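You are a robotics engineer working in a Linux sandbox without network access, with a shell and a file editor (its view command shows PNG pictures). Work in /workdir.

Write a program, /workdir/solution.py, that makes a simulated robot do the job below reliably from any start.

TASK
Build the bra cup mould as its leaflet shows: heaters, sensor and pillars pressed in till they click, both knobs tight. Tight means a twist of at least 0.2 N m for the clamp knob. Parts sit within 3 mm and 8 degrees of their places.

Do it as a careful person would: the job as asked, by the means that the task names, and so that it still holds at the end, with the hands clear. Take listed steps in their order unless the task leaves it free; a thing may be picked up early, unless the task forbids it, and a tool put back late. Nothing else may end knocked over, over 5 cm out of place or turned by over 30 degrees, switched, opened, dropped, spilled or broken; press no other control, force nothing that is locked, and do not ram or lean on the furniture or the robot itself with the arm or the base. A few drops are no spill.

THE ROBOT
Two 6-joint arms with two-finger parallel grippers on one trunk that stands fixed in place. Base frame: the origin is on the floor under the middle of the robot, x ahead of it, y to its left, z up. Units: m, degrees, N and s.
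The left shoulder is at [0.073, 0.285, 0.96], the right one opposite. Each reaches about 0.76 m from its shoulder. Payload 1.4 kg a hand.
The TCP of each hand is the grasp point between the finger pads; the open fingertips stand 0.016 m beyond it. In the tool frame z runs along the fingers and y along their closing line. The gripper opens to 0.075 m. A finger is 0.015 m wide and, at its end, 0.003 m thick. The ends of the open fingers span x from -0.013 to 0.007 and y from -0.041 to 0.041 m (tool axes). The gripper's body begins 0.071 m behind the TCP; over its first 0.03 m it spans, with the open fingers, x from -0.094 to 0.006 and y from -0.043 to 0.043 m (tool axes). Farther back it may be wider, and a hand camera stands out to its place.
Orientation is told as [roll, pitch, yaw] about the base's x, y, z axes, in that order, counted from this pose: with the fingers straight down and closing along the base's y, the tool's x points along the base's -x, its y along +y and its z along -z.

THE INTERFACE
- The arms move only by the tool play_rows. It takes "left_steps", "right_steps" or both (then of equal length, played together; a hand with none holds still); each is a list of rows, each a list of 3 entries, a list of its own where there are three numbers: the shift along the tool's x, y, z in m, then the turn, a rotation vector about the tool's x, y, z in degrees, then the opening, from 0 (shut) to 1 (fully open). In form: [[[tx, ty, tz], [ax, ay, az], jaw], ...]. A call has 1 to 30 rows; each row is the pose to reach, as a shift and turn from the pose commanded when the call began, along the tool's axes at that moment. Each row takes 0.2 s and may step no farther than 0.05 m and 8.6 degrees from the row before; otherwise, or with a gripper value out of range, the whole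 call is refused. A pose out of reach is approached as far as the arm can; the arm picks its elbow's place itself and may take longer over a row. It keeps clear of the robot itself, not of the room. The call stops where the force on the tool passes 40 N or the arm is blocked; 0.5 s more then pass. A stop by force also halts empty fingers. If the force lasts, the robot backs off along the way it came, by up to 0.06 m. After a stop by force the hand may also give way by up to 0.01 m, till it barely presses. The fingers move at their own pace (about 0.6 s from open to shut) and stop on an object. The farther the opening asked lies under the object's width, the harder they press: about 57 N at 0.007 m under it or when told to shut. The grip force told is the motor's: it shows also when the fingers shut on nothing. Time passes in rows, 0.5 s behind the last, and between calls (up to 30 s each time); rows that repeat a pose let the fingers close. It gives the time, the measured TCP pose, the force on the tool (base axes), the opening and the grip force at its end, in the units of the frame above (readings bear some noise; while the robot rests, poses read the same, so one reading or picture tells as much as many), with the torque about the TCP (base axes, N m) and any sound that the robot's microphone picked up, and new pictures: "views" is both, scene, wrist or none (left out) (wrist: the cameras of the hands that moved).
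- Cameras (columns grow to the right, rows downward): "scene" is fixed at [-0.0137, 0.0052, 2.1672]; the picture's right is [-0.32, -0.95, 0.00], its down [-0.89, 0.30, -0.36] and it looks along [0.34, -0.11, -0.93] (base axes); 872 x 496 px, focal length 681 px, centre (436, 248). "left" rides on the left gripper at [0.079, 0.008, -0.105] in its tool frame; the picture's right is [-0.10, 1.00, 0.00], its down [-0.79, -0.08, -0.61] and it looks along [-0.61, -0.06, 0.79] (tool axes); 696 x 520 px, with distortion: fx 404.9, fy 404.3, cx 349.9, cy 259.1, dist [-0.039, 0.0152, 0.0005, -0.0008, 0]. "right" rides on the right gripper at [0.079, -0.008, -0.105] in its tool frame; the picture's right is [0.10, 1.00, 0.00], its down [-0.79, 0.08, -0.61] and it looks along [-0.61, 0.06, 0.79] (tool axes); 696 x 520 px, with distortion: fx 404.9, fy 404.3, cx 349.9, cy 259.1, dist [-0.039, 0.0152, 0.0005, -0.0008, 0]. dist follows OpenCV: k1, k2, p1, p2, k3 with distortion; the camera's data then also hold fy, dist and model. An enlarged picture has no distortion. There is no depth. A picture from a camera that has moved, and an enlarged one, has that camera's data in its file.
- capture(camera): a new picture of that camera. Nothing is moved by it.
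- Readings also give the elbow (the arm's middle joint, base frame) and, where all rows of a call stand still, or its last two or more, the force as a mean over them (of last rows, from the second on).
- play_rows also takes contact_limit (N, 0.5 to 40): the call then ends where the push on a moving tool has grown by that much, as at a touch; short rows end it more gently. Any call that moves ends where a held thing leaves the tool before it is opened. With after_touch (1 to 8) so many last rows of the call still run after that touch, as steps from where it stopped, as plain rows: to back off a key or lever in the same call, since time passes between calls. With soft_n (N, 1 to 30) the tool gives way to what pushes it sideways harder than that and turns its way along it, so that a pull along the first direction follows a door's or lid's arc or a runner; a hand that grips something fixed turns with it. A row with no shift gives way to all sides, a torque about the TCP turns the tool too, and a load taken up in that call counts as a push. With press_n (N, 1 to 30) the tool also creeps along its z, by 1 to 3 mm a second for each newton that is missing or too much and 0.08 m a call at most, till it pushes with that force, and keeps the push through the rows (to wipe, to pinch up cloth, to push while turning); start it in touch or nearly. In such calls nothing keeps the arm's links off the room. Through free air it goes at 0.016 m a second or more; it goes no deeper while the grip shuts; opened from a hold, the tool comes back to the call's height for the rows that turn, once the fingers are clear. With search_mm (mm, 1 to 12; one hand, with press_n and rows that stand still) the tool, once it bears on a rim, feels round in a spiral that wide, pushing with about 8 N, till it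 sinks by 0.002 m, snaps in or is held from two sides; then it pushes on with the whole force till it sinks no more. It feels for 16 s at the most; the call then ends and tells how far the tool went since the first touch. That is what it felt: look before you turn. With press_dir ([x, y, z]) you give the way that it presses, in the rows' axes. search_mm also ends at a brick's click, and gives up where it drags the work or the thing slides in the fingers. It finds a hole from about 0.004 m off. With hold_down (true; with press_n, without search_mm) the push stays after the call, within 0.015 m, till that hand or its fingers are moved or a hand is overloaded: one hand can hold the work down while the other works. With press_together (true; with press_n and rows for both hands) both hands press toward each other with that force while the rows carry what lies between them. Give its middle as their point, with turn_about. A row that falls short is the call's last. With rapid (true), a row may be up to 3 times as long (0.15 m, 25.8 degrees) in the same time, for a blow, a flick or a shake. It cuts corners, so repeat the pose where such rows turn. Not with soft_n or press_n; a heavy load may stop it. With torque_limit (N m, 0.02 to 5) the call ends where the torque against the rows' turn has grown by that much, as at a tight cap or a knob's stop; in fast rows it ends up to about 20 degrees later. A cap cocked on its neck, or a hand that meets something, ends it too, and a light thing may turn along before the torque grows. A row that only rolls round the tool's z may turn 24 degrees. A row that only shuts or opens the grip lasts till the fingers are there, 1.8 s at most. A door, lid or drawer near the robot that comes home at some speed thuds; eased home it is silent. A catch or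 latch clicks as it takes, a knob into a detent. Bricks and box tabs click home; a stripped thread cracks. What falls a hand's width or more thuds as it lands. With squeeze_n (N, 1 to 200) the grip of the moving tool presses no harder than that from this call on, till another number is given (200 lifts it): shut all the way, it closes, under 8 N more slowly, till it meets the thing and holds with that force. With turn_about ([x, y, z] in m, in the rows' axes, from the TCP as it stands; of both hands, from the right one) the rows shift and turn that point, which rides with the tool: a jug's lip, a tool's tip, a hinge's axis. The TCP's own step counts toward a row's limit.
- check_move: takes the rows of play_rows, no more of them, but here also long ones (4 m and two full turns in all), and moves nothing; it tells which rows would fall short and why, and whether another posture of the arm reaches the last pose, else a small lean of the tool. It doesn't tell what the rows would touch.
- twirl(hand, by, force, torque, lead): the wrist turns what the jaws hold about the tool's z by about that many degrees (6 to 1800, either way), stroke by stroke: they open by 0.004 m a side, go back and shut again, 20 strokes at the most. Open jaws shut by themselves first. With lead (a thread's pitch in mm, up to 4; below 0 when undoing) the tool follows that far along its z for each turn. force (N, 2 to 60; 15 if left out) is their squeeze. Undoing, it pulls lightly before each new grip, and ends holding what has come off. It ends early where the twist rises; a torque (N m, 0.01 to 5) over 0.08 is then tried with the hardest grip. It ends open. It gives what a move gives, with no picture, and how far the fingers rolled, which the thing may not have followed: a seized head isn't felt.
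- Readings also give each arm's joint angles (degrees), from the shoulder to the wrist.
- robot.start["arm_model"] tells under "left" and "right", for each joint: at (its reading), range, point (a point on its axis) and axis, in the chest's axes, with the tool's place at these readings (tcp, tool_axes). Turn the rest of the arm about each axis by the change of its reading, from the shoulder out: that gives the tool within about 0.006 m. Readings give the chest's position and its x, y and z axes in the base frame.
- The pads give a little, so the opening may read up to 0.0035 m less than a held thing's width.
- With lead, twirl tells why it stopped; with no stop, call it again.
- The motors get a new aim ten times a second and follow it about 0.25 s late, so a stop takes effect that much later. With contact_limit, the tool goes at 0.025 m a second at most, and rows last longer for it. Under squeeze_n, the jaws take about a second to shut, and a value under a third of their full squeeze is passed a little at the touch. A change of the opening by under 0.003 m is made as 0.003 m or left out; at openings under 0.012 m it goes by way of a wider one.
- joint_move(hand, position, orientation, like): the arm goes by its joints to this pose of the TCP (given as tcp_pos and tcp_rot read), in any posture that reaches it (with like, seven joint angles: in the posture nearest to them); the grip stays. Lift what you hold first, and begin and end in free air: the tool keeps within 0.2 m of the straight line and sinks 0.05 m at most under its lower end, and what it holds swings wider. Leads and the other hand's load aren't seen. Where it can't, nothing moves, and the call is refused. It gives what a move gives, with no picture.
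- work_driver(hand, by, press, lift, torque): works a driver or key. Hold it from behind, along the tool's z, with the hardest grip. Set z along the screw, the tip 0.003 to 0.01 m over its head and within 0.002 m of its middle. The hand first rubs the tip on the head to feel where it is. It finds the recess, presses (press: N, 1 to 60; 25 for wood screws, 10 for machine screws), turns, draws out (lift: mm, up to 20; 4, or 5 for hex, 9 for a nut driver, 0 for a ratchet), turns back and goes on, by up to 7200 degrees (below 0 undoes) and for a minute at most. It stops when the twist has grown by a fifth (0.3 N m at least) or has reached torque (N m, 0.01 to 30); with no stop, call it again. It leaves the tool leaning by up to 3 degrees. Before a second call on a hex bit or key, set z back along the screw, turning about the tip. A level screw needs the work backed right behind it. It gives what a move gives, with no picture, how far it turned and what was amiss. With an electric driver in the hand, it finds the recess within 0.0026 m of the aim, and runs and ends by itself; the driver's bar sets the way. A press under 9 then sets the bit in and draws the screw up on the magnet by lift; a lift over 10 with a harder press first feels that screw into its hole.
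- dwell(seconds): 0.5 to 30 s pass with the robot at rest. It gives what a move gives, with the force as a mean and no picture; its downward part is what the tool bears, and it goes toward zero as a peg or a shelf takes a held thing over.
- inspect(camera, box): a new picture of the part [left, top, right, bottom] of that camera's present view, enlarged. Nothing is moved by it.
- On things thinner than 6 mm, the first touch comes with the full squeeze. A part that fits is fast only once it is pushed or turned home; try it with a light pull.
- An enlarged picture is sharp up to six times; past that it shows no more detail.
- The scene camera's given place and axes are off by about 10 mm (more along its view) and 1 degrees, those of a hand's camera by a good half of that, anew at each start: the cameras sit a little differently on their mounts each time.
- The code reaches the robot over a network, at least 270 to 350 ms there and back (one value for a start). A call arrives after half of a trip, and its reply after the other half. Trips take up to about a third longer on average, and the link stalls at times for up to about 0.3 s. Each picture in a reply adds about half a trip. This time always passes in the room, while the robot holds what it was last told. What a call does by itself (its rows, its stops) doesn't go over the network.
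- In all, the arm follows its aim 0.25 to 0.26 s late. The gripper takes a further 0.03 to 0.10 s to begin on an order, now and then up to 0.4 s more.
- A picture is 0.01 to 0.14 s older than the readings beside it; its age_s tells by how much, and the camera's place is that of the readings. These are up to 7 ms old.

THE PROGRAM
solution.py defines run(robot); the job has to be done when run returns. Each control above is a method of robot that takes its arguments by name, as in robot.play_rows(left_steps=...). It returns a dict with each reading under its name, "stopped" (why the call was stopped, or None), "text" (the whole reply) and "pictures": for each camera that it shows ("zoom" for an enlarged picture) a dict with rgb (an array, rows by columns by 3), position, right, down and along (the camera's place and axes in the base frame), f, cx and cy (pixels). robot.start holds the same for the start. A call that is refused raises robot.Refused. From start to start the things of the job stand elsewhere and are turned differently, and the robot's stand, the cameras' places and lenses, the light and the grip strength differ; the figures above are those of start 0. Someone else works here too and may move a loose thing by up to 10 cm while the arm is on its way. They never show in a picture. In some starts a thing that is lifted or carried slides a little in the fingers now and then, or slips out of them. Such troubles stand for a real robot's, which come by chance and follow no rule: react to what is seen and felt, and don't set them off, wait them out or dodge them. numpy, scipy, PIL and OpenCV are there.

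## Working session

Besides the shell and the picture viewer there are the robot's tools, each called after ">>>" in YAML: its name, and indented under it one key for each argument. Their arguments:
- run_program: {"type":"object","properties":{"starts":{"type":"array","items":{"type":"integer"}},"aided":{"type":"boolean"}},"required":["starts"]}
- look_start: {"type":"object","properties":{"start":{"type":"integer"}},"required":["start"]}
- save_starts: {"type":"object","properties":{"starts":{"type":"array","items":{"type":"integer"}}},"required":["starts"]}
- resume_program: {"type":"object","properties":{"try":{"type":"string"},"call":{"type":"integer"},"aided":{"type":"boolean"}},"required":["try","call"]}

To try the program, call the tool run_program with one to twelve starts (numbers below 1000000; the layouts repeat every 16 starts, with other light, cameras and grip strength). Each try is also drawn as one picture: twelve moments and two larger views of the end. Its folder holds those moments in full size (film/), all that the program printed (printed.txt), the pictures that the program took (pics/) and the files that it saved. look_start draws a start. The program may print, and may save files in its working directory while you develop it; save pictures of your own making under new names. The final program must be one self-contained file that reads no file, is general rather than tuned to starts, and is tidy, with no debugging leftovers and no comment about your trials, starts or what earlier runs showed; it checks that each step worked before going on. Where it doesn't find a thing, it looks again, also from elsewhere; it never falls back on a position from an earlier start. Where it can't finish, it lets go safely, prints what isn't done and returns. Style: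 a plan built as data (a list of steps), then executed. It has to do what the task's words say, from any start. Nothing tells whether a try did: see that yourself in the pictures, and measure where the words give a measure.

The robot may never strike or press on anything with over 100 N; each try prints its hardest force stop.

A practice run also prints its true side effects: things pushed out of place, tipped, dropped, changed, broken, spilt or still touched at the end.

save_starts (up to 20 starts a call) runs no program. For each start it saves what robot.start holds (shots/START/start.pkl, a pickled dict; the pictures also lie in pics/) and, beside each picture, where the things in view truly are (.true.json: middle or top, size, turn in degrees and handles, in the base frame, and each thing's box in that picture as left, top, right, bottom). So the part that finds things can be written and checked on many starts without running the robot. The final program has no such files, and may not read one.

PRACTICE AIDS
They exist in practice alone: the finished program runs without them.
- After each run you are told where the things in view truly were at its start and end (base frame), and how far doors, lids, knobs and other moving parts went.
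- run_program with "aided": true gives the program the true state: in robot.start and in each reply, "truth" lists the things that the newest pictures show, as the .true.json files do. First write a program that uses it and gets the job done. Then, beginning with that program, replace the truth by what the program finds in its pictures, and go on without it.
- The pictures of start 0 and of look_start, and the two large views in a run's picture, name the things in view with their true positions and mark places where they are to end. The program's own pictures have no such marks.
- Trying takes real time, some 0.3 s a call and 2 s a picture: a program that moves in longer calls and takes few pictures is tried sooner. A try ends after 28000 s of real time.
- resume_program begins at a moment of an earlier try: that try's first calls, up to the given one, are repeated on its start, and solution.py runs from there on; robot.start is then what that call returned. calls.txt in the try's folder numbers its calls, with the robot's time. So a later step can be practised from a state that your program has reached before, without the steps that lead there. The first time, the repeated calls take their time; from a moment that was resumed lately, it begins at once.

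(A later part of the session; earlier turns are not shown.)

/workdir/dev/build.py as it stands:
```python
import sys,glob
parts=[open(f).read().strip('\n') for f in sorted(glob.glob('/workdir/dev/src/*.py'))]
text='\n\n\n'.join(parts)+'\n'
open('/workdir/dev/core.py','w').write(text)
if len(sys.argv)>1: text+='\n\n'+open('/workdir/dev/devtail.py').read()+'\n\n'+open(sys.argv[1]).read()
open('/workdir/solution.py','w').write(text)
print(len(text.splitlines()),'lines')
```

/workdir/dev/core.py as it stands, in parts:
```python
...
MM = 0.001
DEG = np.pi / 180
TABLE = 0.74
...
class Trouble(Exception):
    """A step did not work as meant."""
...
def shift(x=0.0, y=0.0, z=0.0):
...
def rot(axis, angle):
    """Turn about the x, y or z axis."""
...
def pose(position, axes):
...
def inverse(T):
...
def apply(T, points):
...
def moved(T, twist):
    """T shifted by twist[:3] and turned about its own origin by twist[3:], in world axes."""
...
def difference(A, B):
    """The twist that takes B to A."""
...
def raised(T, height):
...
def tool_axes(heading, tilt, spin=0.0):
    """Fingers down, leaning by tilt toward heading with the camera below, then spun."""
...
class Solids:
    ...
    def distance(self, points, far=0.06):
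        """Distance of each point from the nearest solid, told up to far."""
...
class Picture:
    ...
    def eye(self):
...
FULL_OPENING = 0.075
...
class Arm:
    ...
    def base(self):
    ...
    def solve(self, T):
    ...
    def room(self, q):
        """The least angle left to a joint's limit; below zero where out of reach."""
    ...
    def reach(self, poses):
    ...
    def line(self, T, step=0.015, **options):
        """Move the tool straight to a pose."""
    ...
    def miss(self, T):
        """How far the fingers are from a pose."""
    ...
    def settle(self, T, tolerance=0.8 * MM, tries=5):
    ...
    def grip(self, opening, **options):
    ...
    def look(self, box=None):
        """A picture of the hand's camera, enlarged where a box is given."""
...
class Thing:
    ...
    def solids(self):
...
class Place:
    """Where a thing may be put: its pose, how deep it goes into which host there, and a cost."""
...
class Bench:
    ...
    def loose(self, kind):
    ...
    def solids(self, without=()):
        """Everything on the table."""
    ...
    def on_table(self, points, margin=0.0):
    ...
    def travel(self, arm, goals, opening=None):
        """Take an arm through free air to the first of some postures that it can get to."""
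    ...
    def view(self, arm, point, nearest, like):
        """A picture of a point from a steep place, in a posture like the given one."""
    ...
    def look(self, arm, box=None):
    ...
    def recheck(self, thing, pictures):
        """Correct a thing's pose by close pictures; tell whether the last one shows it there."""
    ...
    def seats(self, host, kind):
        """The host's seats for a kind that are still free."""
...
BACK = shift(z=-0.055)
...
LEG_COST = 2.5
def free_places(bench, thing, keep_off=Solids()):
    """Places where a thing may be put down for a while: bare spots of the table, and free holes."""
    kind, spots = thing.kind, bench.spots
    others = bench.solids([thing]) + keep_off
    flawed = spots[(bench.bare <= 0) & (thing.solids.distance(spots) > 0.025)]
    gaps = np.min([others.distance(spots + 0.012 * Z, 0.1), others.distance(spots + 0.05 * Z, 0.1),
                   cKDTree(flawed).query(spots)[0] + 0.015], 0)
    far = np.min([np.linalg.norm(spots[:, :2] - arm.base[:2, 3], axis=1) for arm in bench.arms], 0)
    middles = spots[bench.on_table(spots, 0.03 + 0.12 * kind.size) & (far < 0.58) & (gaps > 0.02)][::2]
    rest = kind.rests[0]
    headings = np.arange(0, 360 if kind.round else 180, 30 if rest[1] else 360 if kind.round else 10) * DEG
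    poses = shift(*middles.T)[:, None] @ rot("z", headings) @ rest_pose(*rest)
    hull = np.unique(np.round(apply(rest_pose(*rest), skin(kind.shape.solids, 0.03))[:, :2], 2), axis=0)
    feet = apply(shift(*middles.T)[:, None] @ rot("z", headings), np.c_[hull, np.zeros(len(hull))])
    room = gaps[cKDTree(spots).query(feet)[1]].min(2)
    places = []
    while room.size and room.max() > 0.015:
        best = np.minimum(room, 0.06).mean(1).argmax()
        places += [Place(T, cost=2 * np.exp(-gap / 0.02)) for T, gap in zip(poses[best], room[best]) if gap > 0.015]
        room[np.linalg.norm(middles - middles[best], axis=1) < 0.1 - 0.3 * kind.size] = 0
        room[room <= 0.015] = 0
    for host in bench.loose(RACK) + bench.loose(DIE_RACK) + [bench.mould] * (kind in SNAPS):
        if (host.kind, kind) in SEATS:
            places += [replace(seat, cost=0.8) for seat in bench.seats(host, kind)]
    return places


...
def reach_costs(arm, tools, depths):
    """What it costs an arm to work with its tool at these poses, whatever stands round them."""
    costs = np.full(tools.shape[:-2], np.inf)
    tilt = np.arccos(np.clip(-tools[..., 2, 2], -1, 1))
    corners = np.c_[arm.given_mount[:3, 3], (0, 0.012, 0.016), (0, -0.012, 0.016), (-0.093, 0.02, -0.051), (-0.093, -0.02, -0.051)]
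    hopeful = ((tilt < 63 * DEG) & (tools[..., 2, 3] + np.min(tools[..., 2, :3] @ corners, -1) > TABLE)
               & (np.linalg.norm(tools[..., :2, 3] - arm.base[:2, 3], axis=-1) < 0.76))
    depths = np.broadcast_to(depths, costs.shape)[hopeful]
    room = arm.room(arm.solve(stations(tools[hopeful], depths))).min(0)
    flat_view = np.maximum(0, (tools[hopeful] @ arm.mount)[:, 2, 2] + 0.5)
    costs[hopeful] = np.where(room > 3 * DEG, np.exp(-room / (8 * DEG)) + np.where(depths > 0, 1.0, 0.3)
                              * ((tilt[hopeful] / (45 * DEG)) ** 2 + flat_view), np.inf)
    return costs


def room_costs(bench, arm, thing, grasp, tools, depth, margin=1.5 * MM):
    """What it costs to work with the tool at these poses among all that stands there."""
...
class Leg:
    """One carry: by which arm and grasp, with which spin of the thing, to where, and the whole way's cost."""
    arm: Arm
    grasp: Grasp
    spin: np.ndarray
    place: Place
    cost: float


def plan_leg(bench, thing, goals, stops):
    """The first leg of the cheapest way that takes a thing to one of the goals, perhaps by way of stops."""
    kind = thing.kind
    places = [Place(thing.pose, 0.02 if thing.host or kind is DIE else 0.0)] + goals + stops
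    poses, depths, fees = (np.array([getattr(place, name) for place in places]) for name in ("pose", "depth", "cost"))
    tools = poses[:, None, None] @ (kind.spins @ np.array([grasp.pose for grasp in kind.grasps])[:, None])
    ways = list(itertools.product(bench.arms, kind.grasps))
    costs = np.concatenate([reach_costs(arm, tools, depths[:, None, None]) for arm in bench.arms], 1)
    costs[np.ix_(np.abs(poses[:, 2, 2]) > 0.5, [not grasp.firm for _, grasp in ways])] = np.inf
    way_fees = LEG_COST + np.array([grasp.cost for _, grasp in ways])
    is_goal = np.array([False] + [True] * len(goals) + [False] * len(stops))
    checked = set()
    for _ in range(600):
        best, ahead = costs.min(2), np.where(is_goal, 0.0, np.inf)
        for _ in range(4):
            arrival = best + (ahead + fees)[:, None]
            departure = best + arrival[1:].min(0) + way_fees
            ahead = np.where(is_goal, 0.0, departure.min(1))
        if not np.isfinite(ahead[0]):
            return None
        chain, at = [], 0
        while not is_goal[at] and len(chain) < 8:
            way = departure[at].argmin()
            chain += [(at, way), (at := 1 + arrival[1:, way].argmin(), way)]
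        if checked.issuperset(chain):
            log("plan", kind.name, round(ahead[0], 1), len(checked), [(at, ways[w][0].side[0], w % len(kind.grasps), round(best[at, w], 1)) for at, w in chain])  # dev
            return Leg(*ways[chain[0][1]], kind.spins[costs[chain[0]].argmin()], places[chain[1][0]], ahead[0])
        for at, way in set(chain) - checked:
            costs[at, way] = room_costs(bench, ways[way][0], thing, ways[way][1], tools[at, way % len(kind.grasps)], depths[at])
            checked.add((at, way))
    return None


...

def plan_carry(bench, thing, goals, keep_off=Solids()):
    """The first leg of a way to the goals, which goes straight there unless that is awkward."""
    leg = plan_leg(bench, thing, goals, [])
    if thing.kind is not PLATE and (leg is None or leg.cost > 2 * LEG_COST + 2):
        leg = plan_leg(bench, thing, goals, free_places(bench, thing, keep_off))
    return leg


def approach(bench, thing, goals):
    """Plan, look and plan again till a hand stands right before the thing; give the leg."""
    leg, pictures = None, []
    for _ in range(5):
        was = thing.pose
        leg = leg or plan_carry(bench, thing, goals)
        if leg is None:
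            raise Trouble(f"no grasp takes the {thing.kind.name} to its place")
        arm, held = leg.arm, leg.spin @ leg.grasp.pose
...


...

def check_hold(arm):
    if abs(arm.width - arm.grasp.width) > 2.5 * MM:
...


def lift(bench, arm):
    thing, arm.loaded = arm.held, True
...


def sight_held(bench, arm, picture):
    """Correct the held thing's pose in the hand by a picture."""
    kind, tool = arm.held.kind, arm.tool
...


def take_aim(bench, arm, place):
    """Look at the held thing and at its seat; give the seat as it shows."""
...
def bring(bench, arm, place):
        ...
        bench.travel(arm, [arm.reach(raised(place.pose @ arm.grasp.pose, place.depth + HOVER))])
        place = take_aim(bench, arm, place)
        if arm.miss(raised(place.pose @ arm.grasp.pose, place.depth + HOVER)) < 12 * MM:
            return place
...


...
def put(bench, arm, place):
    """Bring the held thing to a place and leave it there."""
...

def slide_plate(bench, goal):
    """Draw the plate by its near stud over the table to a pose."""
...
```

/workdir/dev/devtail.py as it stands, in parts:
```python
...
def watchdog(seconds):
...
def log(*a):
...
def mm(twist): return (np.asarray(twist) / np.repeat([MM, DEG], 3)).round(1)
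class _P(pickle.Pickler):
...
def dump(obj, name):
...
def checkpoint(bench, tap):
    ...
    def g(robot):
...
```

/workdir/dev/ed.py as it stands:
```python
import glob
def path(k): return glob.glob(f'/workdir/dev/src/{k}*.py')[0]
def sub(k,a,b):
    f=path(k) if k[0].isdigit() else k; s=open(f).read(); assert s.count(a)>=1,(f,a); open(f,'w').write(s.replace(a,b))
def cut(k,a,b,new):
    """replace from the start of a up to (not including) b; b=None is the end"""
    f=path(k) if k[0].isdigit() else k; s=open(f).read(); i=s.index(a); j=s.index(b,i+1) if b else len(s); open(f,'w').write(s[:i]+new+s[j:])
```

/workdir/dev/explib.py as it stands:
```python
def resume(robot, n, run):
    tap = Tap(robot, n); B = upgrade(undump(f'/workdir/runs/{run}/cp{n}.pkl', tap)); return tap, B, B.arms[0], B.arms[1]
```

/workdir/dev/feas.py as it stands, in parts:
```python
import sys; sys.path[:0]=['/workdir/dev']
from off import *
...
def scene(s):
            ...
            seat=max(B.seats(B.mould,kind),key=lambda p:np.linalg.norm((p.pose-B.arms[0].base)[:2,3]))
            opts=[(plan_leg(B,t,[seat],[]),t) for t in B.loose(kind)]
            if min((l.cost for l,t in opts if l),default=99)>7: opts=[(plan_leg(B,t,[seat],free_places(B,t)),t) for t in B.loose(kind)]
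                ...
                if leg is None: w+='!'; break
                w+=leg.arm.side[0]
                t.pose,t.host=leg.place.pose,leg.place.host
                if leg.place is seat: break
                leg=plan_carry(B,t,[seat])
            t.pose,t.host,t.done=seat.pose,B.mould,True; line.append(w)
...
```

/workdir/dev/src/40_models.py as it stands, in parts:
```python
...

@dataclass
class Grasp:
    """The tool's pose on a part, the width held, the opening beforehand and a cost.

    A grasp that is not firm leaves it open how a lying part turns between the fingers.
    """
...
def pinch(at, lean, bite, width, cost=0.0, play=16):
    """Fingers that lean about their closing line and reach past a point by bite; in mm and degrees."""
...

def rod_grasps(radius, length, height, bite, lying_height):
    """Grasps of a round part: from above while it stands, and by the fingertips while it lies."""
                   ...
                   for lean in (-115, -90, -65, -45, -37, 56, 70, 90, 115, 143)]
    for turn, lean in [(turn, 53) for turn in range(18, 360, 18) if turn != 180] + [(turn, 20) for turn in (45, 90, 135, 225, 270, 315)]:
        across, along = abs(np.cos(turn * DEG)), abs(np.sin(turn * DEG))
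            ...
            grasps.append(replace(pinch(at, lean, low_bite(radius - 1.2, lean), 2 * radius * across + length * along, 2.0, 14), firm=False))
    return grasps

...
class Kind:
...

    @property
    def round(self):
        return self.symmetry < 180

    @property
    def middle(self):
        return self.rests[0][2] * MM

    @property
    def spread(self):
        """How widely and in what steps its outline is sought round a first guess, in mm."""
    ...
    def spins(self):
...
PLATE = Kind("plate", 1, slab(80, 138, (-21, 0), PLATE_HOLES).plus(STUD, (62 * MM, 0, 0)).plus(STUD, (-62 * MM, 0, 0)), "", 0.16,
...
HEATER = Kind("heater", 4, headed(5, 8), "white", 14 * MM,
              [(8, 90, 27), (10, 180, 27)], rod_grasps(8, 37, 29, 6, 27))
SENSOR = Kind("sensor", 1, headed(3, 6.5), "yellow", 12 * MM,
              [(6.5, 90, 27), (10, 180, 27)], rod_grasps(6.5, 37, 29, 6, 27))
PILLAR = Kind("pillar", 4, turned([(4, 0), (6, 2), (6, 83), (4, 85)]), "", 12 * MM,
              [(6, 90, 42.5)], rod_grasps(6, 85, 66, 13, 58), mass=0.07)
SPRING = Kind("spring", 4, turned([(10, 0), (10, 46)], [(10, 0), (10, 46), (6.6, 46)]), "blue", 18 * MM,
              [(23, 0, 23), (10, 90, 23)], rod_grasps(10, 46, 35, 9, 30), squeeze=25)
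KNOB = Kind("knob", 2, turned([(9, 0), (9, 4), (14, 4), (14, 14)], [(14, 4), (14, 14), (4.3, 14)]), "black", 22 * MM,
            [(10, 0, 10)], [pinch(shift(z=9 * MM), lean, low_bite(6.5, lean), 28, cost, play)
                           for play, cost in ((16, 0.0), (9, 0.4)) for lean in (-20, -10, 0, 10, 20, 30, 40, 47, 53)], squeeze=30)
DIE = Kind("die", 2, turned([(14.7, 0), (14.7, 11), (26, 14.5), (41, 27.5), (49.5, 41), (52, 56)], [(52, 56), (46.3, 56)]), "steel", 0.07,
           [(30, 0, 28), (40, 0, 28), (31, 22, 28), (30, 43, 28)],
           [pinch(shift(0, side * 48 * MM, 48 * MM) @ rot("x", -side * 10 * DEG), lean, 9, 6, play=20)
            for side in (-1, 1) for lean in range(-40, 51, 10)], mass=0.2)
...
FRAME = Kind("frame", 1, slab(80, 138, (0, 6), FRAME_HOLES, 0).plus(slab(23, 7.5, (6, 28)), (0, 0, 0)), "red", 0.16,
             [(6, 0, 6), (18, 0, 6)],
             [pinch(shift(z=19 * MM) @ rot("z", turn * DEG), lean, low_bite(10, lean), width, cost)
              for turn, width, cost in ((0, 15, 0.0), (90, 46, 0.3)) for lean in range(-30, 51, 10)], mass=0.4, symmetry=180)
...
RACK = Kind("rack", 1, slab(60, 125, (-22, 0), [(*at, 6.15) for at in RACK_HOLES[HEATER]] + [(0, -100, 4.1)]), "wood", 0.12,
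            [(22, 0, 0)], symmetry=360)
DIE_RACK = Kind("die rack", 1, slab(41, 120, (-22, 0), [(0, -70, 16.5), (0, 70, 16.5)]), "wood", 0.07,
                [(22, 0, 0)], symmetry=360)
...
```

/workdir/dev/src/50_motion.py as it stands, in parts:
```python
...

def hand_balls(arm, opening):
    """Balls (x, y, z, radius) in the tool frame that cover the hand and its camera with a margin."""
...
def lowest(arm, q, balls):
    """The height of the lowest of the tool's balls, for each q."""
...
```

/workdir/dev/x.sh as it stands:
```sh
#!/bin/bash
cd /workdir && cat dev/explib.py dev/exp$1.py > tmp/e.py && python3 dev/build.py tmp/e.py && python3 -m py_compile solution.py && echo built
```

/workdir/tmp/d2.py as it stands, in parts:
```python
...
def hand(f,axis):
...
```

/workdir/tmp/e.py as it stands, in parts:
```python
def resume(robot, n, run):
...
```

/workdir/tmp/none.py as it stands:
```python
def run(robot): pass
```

```bash
cd /workdir && cat > tmp/ed1.py <<'E'
import sys; sys.path[:0]=['/workdir/dev']
from ed import *
cut('40','    for turn, lean in [(turn, 53)','    return grasps','')
sub('40','def rod_grasps(radius, length, height','def rod_grasps(radius, height')
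for a,b in (('8, 37,','8,'),('6.5, 37,','6.5,'),('6, 85,','6,'),('10, 46,','10,')): sub('40','rod_grasps('+a,'rod_grasps('+b)
sub('40','A grasp that is not firm leaves it open how a lying part turns between the fingers.','A grasp that is not firm serves only to move a part over the table.')
sub('40','''    @property
    def spread(self):''','''    @property
    def radius(self):
        return self.shape.solids.halves[:, 0].max()

    @property
    def length(self):
        return np.max(self.shape.solids.poses[:, 2, 3] + self.shape.solids.halves[:, 2])

    @property
    def spread(self):''')
sub('50','def hand_balls(arm, opening):','@lru_cache(maxsize=64)\ndef hand_balls(arm, opening):')
cut('70','    flawed = spots','    rest = kind.rests[0]','''    flawed = (bench.bare <= 0) & (thing.solids.distance(spots) > 0.025)
    gaps = np.min([others.distance(spots + 0.012 * Z, 0.1), others.distance(spots + 0.05 * Z, 0.1),
                   cKDTree(spots[flawed & (bench.on_table(spots, 0.02) | kind.round)]).query(spots)[0] + 0.015], 0)
    far = np.min([np.linalg.norm(spots[:, :2] - arm.base[:2, 3], axis=1) for arm in bench.arms], 0)
    middles = spots[bench.on_table(spots, 0.033) & ~flawed & (far < 0.58) & (gaps > 0.02)]
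''')
sub('70','room.max() > 0.015','room.max() > 0.012'); sub('70','gap > 0.015]','gap > 0.012]'); sub('70','        room[room <= 0.015] = 0\n','')
sub('70','    places = []\n','    room[room <= 0.012] = 0\n    places = []\n')
sub('70','''@dataclass
class Leg:''','''def makeshift_grasps(bench, thing, count=5000):
    """A few grasps, drawn by chance, that just get hold of a small thing where it is awkward to reach."""
    kind, axis, lying = thing.kind, thing.pose[:3, 2], abs(thing.pose[2, 2]) < 0.5
    heading, tilt, roll = bench.chance.uniform([-180, 0, -32], [180, 60, 32], (count, 3)).T * DEG
    tools = tool_axes(heading, tilt, roll * lying)
    along, climbs = np.abs(tools[:, :3, 1] @ axis), np.abs(tools[:, 2, :3]).T
    widths = 2 * kind.radius * np.sqrt(1 - along ** 2) + kind.length * along
    openings = np.round(widths + bench.chance.choice([9 * MM, 14 * MM], count), 3)
    spots = np.where(along > 0.8, kind.length / 2, kind.middle) if lying else kind.length / 2 + np.sign(axis[2]) * (kind.length / 2 - 5 * MM)
    points = thing.pose[:3, 3] + np.outer(spots * np.ones(count), axis)
    bites = np.minimum((points[:, 2] - TABLE - 6 * MM * climbs[0] - (openings / 2 + 3 * MM) * climbs[1] + 2 * MM * climbs[1]) / climbs[2], 6 * MM)
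    tools = shift(*points.T) @ tools @ shift(-1 * MM, 0, bites - 16 * MM)
    fees = 1 + 3 * climbs[1] + 2 * along * np.sqrt(1 - along ** 2) - 100 * bites
    grasps = []
    for arm in bench.arms:
        costs = np.where((bites > 0) & (openings < FULL_OPENING), fees + reach_costs(arm, tools, 0.0), np.inf)
        hopeful = np.flatnonzero(np.isfinite(costs))
        for k in hopeful[np.argsort(costs[hopeful] + bench.chance.uniform(0, 1, len(hopeful)))][:200]:
            grasp = Grasp(inverse(thing.pose) @ tools[k], widths[k], openings[k], fees[k] + 1, firm=False)
            if len(grasps) < 12 and np.isfinite(room_costs(bench, arm, thing, grasp, tools[k, None], 0.0)[0]):
                grasps.append(grasp)
    return grasps


@dataclass
class Leg:''')
sub('70','def plan_leg(bench, thing, goals, stops):','def plan_leg(bench, thing, goals, stops=(), makeshifts=()):')
sub('70','''    kind = thing.kind
    places = [Place(thing.pose, 0.02 if thing.host or kind is DIE else 0.0)] + goals + stops''','''    kind, grasps = thing.kind, [*thing.kind.grasps, *makeshifts]
    places = [Place(thing.pose, 0.02 if thing.host or kind is DIE else 0.0), *goals, *stops]''')
sub('70','for grasp in kind.grasps])','for grasp in grasps])'); sub('70','product(bench.arms, kind.grasps)','product(bench.arms, grasps)'); sub('70','len(kind.grasps)','len(grasps)')
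sub('70','costs[np.ix_(np.abs(poses[:, 2, 2]) > 0.5, [','costs[np.ix_((np.abs(poses[:, 2, 2] - poses[0, 2, 2]) > 0.5) | (depths > 0), [')
sub('70','''(0, 0.012, 0.016), (0, -0.012, 0.016)''','''(0, 0.008, 0.012), (0, -0.008, 0.012)''')
cut('80','def plan_carry','def approach','''def plan_carry(bench, things, goals):
    """The first leg that takes one of the things toward a goal: straight there, unless that is awkward."""
    def best(legs):
        return min(filter(None, legs), key=lambda leg: leg.cost, default=None)

    leg = best(plan_leg(bench, thing, goals) for thing in things)
    if leg is None or leg.cost > 2 * LEG_COST + 1.5:
        stops = {thing: free_places(bench, thing) for thing in things}
        leg = best(plan_leg(bench, thing, goals, stops[thing]) for thing in things)
        if leg is None:
            leg = best(plan_leg(bench, thing, goals, stops[thing], makeshift_grasps(bench, thing))
                       for thing in things if thing.kind.size < 0.03 and not thing.host)
    return leg


''')
sub('70','''    arm: Arm
''','''    thing: Thing
    arm: Arm
''')
sub('70','return Leg(*ways','return Leg(thing, *ways')
sub('70','"""One carry: by which arm','"""One carry of a thing: by which arm')
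sub('70','with which spin of the thing,','with which spin,')
cut('dev/feas.py','            opts=[(plan_leg','            w=f','            leg=plan_carry(B,B.loose(kind),[seat]); t=leg.thing if leg else B.loose(kind)[0]\n')
sub('dev/feas.py','plan_carry(B,t,[seat])','plan_carry(B,[t],[seat])')
sub('dev/feas.py',"w+=leg.arm.side[0]","w+=leg.arm.side[0] if leg.grasp.firm else leg.arm.side[0].upper()")
E
python3 tmp/ed1.py; python3 dev/build.py tmp/none.py; (timeout 560 python3 dev/feas.py 0 2 3 > tmp/a.txt 2>&1 &  timeout 560 python3 dev/feas.py 8 9 > tmp/b.txt 2>&1; wait); cat tmp/a.txt tmp/b.txt
```

```text
1871 lines
0 [ 484. -175.] hea 8.4rr 8.8rr X! 13.6Rr | sen 11.2Rr | pil 3.2r 2.9r 3.1r 3.1r | die 3.2r 5.7r | spr 3.3r 2.8r 2.9r 3.5r | fra 7.2r | kno 3.0r 3.0r 11s
2 [ 588. -128.] hea 10.6rl 9.0rr 9.8rr 8.9rr | sen 6.0r | pil 5.9r 5.9r 5.9r 6.0r | die 2.8r 4.1r | spr 5.4l 4.2r 3.4r 2.8r | fra X! | kno 4.1r 3.0r 9s
3 [472. -91.] hea 6.1r 9.7rr 10.9Rr 13.2Rr | sen 7.9rl | pil 3.7r 2.8r 2.8r 2.9r | die 2.7l 2.8r | spr 3.5r 2.8r 4.5r X! | fra 4.1l | kno 3.0r 3.1r 12s
8 [492.  66.] hea 7.8rl 8.3rl 13.2Rl X! | sen 4.7l | pil 6.1l 4.7r 3.2r 3.1r | die 3.0l 4.0l | spr 2.8l 2.7l 3.3r 4.0r | fra 2.9l | kno 3.1l 3.3l 15s
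9 [ 595. -187.] hea 12.5rr 12.2rr 9.4rr X! | sen 8.9rr | pil 5.3r 4.8r 5.2r 6.0r | die 2.9r 3.6r | spr 6.4l 4.1r 3.3r 8.8Rr | fra 7.1lr | kno 4.1r 2.9r 11s
```

```bash
cd /workdir && cat > tmp/t.py <<'E'
import sys; sys.path[:0]=['/workdir/dev']
from feas import *
for s in (0,3,8,9):
    B=scene(s); al=list(B.things); rack=B.loose(RACK)[0]
    for t in al:
        if t.kind in (HEATER,SENSOR,SPRING,KNOB) and t.middle[0]>rack.pose[0,3]+.05:
            B.things=al; out=[]
            for th in (al,[x for x in al if x.kind is not PILLAR],[t,rack]):
                B.things=th; g=makeshift_grasps(B,t); out.append(len(g))
            B.things=al; g=makeshift_grasps(B,t,60000); leg=plan_leg(B,t,[p for p in free_places(B,t) if not p.host],(),g)
            print(s,t.kind.name,(t.middle[:2]/MM).round(),'in rack',(apply(inverse(rack.pose),t.middle[None])[0,:2]/MM).round(),out,len(g),[tilt(t.pose@x.pose) for x in g[:6]],leg and round(leg.cost,1))
B=scene(2); t=B.loose(FRAME)[0]; print(B.front,[(x.kind.name,(x.middle[:2]/MM).round().tolist()) for x in B.things if x.kind in (KNOB,DIE_RACK,RACK)])
B.things=[x for x in B.things if x.kind in (KNOB,DIE_RACK,RACK,PLATE,FRAME)]
print([((p.pose[:2,3]/MM).round().tolist(),round(np.arctan2(p.pose[1,0],p.pose[0,0])/DEG)) for p in free_places(B,t)])
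E
python3 tmp/t.py
```

```text
0 spring [ 602. -117.] in rack [ 27. 361.] [12, 12, 12] 12 [30, 29, 30, 31, 30, 27] 2.9
0 sensor [ 701. -470.] in rack [178.  27.] [2, 11, 7] 7 [43, 45, 44, 44, 42, 43] 6.7
0 heater [ 737. -445.] in rack [211.  57.] [0, 0, 0] 0 [] None
0 heater [ 682. -594.] in rack [179. -99.] [0, 0, 1] 0 [] None
3 spring [ 679. -528.] in rack [ 154. -134.] [12, 12, 12] 12 [46, 46, 47, 46, 46, 47] 3.6
3 heater [ 720. -451.] in rack [194. -56.] [0, 1, 4] 1 [49] 7.6
3 heater [ 657. -341.] in rack [131.  53.] [12, 12, 12] 12 [31, 30, 28, 31, 33, 27] 5.1
8 spring [ 661. -437.] in rack [ 111. -203.] [12, 12, 12] 12 [36, 39, 38, 37, 37, 35] 3.2
8 heater [ 621. -147.] in rack [73. 87.] [0, 0, 1] 0 [] None
8 heater [ 693. -187.] in rack [145.  47.] [1, 12, 12] 0 [] None
9 spring [ 750. -450.] in rack [111.  24.] [0, 12, 11] 0 [] None
9 heater [ 727. -382.] in rack [89. 93.] [0, 0, 0] 0 [] None
-0.2308811427232088 [('rack', [664.0, -444.0]), ('die rack', [490.0, 219.0]), ('knob', [468.0, -103.0]), ('knob', [429.0, -269.0])]
[([400.0, -760.0], 0), ([400.0, -760.0], 10), ([400.0, -760.0], 20), ([400.0, -760.0], 30), ([400.0, -760.0], 40), ([400.0, -760.0], 50), ([400.0, -760.0], 60), ([400.0, -760.0], 70), ([400.0, -760.0], 80), ([400.0, -760.0], 90), ([400.0, -760.0], 100), ([400.0, -760.0], 110), ([400.0, -760.0], 120), ([400.0, -760.0], 130), ([400.0, -760.0], 140), ([400.0, -760.0], 150), ([400.0, -760.0], 160), ([400.0, -760.0], 170), ([445.0, -730.0], 0), ([445.0, -730.0], 10), ([445.0, -730.0], 20), ([445.0, -730.0], 30), ([445.0, -730.0], 40), ([445.0, -730.0], 50), ([445.0, -730.0], 60), ([445.0, -730.0], 70), ([445.0, -730.0], 80), ([445.0, -730.0], 90), ([445.0, -730.0], 100), ([445.0, -730.0], 110), ([445.0, -730.0], 120), ([445.0, -730.0], 130), ([445.0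, -730.0], 140), ([445.0, -730.0], 150), ([445.0, -730.0], 160), ([445.0, -730.0], 170), ([400.0, -700.0], 0), ([400.0, -700.0], 10), ([400.0, -700.0], 20), ([400.0, -700.0], 30), ([400.0, -700.0], 40), ([400.0, -700.0], 50), ([400.0, -700.0], 60), ([400.0, -700.0], 70), ([400.0, -700.0], 80), ([400.0, -700.0], 90), ([400.0, -700.0], 100), ([400.0, -700.0], 110), ([400.0, -700.0], 120), ([400.0, -700.0], 130), ([400.0, -700.0], 140), ([400.0, -700.0], 150), ([400.0, -700.0], 160), ([400.0, -700.0], 170), ([475.0, -685.0], 0), ([475.0, -685.0], 10), ([475.0, -685.0], 20), ([475.0, -685.0], 30), ([475.0, -685.0], 40), ([475.0, -685.0], 50), ([475.0, -685.0], 60), ([475.0, -685.0], 70), ([475.0, -685.0], 80), ([475.0, -685.0], 90), ([475.0, -685.0], 100), ([475.0, -685.0], 110), ([475.0, -685.0], 120), ([475.0, -685.0], 130), ([475.0, -685.0], 140), ([475.0, -685.0], 150), ([475.0, -685.0], 160), ([475.0, -685.0], 170), ([430.0, -655.0], 0), ([430.0, -655.0], 10), ([430.0, -655.0], 20), ([430.0, -655.0], 30), ([430.0, -655.0], 40), ([430.0, -655.0], 50), ([430.0, -655.0], 60), ([430.0, -655.0], 70), ([430.0, -655.0], 80), ([430.0, -655.0], 90), ([430.0, -655.0], 100), ([430.0, -655.0], 110), ([430.0, -655.0], 120), ([430.0, -655.0], 130), ([430.0, -655.0], 140), ([430.0, -655.0], 150), ([430.0, -655.0], 160), ([430.0, -655.0], 170), ([400.0, -610.0], 0), ([400.0, -610.0], 10), ([400.0, -610.0], 20), ([400.0, -610.0], 30), ([400.0, -610.0], 40), ([400.0, -610.0], 50), ([400.0, -610.0], 60), ([400.0, -610.0], 70), ([400.0, -610.0], 80), ([400.0, -610.0], 90), ([400.0, -610.0], 100), ([400.0, -610.0], 110), ([400.0, -610.0], 120), ([400.0, -610.0], 130), ([400.0, -610.0], 140), ([400.0, -610.0], 150), ([400.0, -610.0], 160), ([400.0, -610.0], 170), ([400.0, -535.0], 0), ([400.0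, -535.0], 10), ([400.0, -535.0], 20), ([400.0, -535.0], 30), ([400.0, -535.0], 40), ([400.0, -535.0], 50), ([400.0, -535.0], 60), ([400.0, -535.0], 70), ([400.0, -535.0], 80), ([400.0, -535.0], 90), ([400.0, -535.0], 100), ([400.0, -535.0], 110), ([400.0, -535.0], 120), ([400.0, -535.0], 130), ([400.0, -535.0], 140), ([400.0, -535.0], 150), ([400.0, -535.0], 160), ([400.0, -535.0], 170), ([400.0, -475.0], 0), ([400.0, -475.0], 10), ([400.0, -475.0], 20), ([400.0, -475.0], 30), ([400.0, -475.0], 40), ([400.0, -475.0], 50), ([400.0, -475.0], 60), ([400.0, -475.0], 70), ([400.0, -475.0], 80), ([400.0, -475.0], 90), ([400.0, -475.0], 100), ([400.0, -475.0], 110), ([400.0, -475.0], 120), ([400.0, -475.0], 130), ([400.0, -475.0], 140), ([400.0, -475.0], 150), ([400.0, -475.0], 160), ([400.0, -475.0], 170), ([445.0, -580.0], 0), ([445.0, -580.0], 10), ([445.0, -580.0], 20), ([445.0, -580.0], 30), ([445.0, -580.0], 40), ([445.0, -580.0], 50), ([445.0, -580.0], 90), ([445.0, -580.0], 100), ([445.0, -580.0], 110), ([445.0, -580.0], 150), ([445.0, -580.0], 160), ([445.0, -580.0], 170), ([475.0, -625.0], 0), ([475.0, -625.0], 10), ([475.0, -625.0], 20), ([475.0, -625.0], 30), ([475.0, -625.0], 40), ([475.0, -625.0], 50), ([475.0, -625.0], 60), ([475.0, -625.0], 170), ([400.0, -415.0], 40), ([400.0, -415.0], 50), ([400.0, -415.0], 60), ([400.0, -415.0], 70), ([400.0, -415.0], 80), ([400.0, -415.0], 90), ([400.0, -415.0], 100), ([400.0, -415.0], 110), ([400.0, -415.0], 120), ([445.0, -505.0], 0), ([445.0, -505.0], 10), ([445.0, -505.0], 20), ([445.0, -505.0], 30), ([445.0, -505.0], 90), ([445.0, -505.0], 150), ([445.0, -505.0], 160), ([445.0, -505.0], 170), ([445.0, -445.0], 0), ([445.0, -445.0], 10), ([445.0, -445.0], 20), ([445.0, -445.0], 90), ([445.0, -445.0], 170), ([490.0, -550.0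], 0), ([490.0, -550.0], 10), ([490.0, -550.0], 20), ([640.0, 290.0], 0), ([445.0, -370.0], 90), ([490.0, -475.0], 0), ([535.0, -625.0], 40)]
```

```bash
cd /workdir
cat > tmp/ed1.py <<'E'
import sys; sys.path[:0]=['/workdir/dev']
from ed import *
cut('80','def approach','def check_hold','''def approach(bench, leg, goals):
    """Look, and plan anew where needed, till a hand stands right before the thing; give the leg."""
    thing, pictures = leg.thing, []
    for _ in range(5):
        arm, tool = leg.arm, thing.pose @ leg.spin @ leg.grasp.pose
        before = arm.reach(tool @ BACK)
        if pictures:
            bench.travel(arm, [before], leg.grasp.opening)
            pictures.append(bench.look(arm))
        else:
            pictures.append(bench.view(arm, thing.middle, 0.17 + thing.kind.size, before))
        if not bench.recheck(thing, pictures):
            thing.merit = 0.0
            raise Trouble(f"the {thing.kind.name} is not where it was")
        tools = thing.pose @ thing.kind.spins @ leg.grasp.pose
        changes = np.linalg.norm(difference(tools, tool) * np.repeat([1, 0.03], 3), axis=1)
        nearest = changes.argmin()
        if changes[nearest] > 6 * MM or not np.isfinite(room_costs(bench, arm, thing, leg.grasp, tools[nearest, None], 0.0, 0.0)[0]):
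            leg = plan_carry(bench, [thing], goals)
            if leg is None:
                raise Trouble(f"no grasp takes the {thing.kind.name} to its place")
        elif len(pictures) > 1:
            return replace(leg, spin=thing.kind.spins[nearest])
    raise Trouble(f"the {thing.kind.name} does not show plainly")


def seize(leg):
    """Close the fingers on a thing that lies before the hand."""
    thing, arm, grasp = leg.thing, leg.arm, leg.grasp
    tool = thing.pose @ leg.spin @ grasp.pose
    near_table = lowest(arm, arm.solve(tool), hand_balls(arm, grasp.opening)) < TABLE + 3 * MM
    arm.settle(tool @ shift(z=-0.025), 1.5 * MM, 3)
    arm.line(raised(tool, -0.5 * MM * near_table), 0.006, learn=not near_table)
    if arm.miss(tool) > 2 * MM:
        arm.line(raised(tool, -0.5 * MM * near_table), learn=False)
    off = difference(inverse(arm.tool) @ tool @ inverse(grasp.pose), inverse(grasp.pose))
    log("seize", thing.kind.name, arm.side, "miss", mm(difference(inverse(tool) @ arm.tool, np.eye(4))), "tilt", round(np.arccos(-tool[2, 2]) / DEG))  # dev
    arm.grasp = grasp
    if arm.miss(tool) > 7 * MM:
        raise Trouble(f"the hand does not get to the {thing.kind.name}")
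    width = arm.grip(0, squeeze_n=thing.kind.squeeze if grasp.firm else 15)
    if abs(width - grasp.width + 1 * MM) > 3.5 * MM if grasp.firm else width < 4 * MM:
        thing.merit = 0.0
        raise Trouble(f"the fingers missed the {thing.kind.name}")
    arm.held, arm.grasp = thing, replace(grasp, pose=inverse(moved(inverse(grasp.pose), off * [1, 0, 1, 0, 1, 0])), width=width)


''')
sub('80','''    sight_held(bench, arm, picture)
''','''    sight_held(arm, picture)
''')
sub('80','def sight_held(bench, arm','def sight_held(arm'); sub('80','def lift(bench, arm)','def lift(arm)')
sub('80','''        place = take_aim(bench, arm, place)
        if arm.miss(''','''        if arm.grasp.firm:
            place = take_aim(bench, arm, place)
        if arm.miss(''')
cut('80','def slide_plate',None,'''def carry(bench, things, goals):
    """Take one of the things to one of the goals, putting it down and taking it anew where needed."""
    for _ in range(5):
        leg = plan_carry(bench, things, goals)
        if leg is None:
            raise Trouble(f"no grasp takes a {things[0].kind.name} to its place")
        leg = approach(bench, leg, goals)
        seize(leg)
        lift(leg.arm)
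        put(bench, leg.arm, leg.place)
        if any(leg.place is goal for goal in goals):
            return leg.thing
        things = [leg.thing]
    raise Trouble(f"the {things[0].kind.name} does not get to its place")
''')
sub('40','''             [(21, 0, 0)], [pinch(shift(-62 * MM, 0, 24 * MM) @ rot("z", turn * DEG), lean, 9, 8, abs(turn) / 45 - lean / 30)
                            for turn in range(-60, 61, 15) for lean in range(10, 51, 10)], symmetry=360)''','''             [(21, 0, 0)], symmetry=360)''')
E
python3 tmp/ed1.py; cat > dev/exp12.py <<'E'
def run(robot):
    watchdog(1500)
    tap, B, R, L = resume(robot, 117, '021_start6')
    try:
        for kind in (HEATER, HEATER):
            seat = max(B.seats(B.mould, kind), key=lambda p: np.linalg.norm((p.pose - R.base)[:2, 3]))
            t = carry(B, B.loose(kind), [seat]); print(kind.name, t.done, tap.n)
            t.done = True; checkpoint(B, tap)
    except Trouble as e:
        print('TROUBLE', e); dump(B, 'end.pkl')
E
dev/x.sh 12; cat > dev/lg.sh <<'E'
#!/bin/bash
# compact log: dev/lg.sh RUN
grep -v '^   #' /workdir/runs/$1/log.txt | sed 's/np.float64//g; s/np.int64//g; s/array//g; s/[][(),]//g; s/  */ /g; s/\. / /g; s/\.$//' | sed "s/'//g" | cut -c1-${2:-150}
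E
chmod +x dev/lg.sh
```

```text
1881 lines
built
```

>>> resume_program:
  try: "021_start6"
  call: 117
  aided: true

```text
start 6: the program ran to its end; ended at 372 s after 23 calls; force stops 0; side effects: none; picture: runs/027_start6/film.png
truly, at the start (base frame, m): die spring middle [0.336, -0.289, 0.763], turned 168.0 degrees; die spring middle [0.269, -0.31, 0.763], turned -16.0 degrees; die spring middle [0.282, 0.018, 0.763], turned 12.0 degrees; die spring middle [0.483, -0.552, 0.763], turned 78.0 degrees; cup die middle [0.324, 0.423, 0.77], turned 8.0 degrees; cup die middle [0.324, 0.188, 0.78], turned -83.0 degrees; clamp frame middle [0.566, 0.376, 0.766], turned -17.0 degrees; guide pillar middle [0.495, -0.238, 0.787], turned -97.0 degrees; guide pillar middle [0.489, -0.288, 0.787], turned -97.0 degrees; guide pillar middle [0.482, -0.337, 0.787], turned -97.0 degrees; guide pillar middle [0.476, -0.387, 0.787], turned -97.0 degrees; heater cartridge middle [0.241, -0.254, 0.748], turned 41.0 degrees; heater cartridge middle [0.648, -0.284, 0.748], turned 3.0 degrees; heater cartridge middle [0.283, -0.047, 0.748], turned -167.0 degrees; heater cartridge middle [0.315, -0.108, 0.748], turned 149.0 degrees; heat sensor middle [0.588, -0.283, 0.746], turned -47.0 degrees
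truly, at the end (base frame, m): die spring middle [0.336, -0.289, 0.763], turned 168.0 degrees; die spring middle [0.269, -0.31, 0.763], turned -16.0 degrees; die spring middle [0.483, -0.552, 0.763], turned 78.0 degrees; cup die middle [0.324, 0.423, 0.77], turned 8.0 degrees; cup die middle [0.324, 0.188, 0.78], turned -83.0 degrees; clamp frame middle [0.566, 0.376, 0.766], turned -17.0 degrees; guide pillar middle [0.495, -0.238, 0.787], turned -97.0 degrees; guide pillar middle [0.489, -0.288, 0.787], turned -97.0 degrees; guide pillar middle [0.482, -0.337, 0.787], turned -97.0 degrees; guide pillar middle [0.476, -0.387, 0.787], turned -97.0 degrees; heater cartridge middle [0.241, -0.254, 0.748], turned 41.0 degrees; heater cartridge middle [0.648, -0.284, 0.748], turned 3.0 degrees; heater cartridge middle [0.497, 0.183, 0.748], turned -149.0 degrees; heater cartridge middle [0.315, -0.108, 0.748], turned 149.0 degrees; heat sensor middle [0.588, -0.283, 0.746], turned -47.0 degrees; clamp knob middle [0.261, -0.119, 0.747], turned -101.0 degrees
TROUBLE the heater is not where it was
```

```bash
cd /workdir && dev/lg.sh 027_start6 | grep -v "^plan" | head -70
```

```text
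recheck heater 0.81 0.82 83 0.7 1.3 -0.1 -1.4 -0.3 -0.2
recheck heater 0.7 0.65 99 0.1 -0.1 -0.4 1.1 0.2 0.3
seize heater left miss -0.9 -0.2 0.4 -0.2 -0.3 -0.1 tilt 1
held heater 0.65 70 -2.5 0.3 -0.2 -0.2 -2.7 0.6
put heater height -0.7 heard 
recheck heater 0.73 0.74 77 1.8 2.4 0.3 -0 -0 -1.9
recheck heater 0.52 0.47 46 -0.1 0 0.2 -0.1 -0 0 
```

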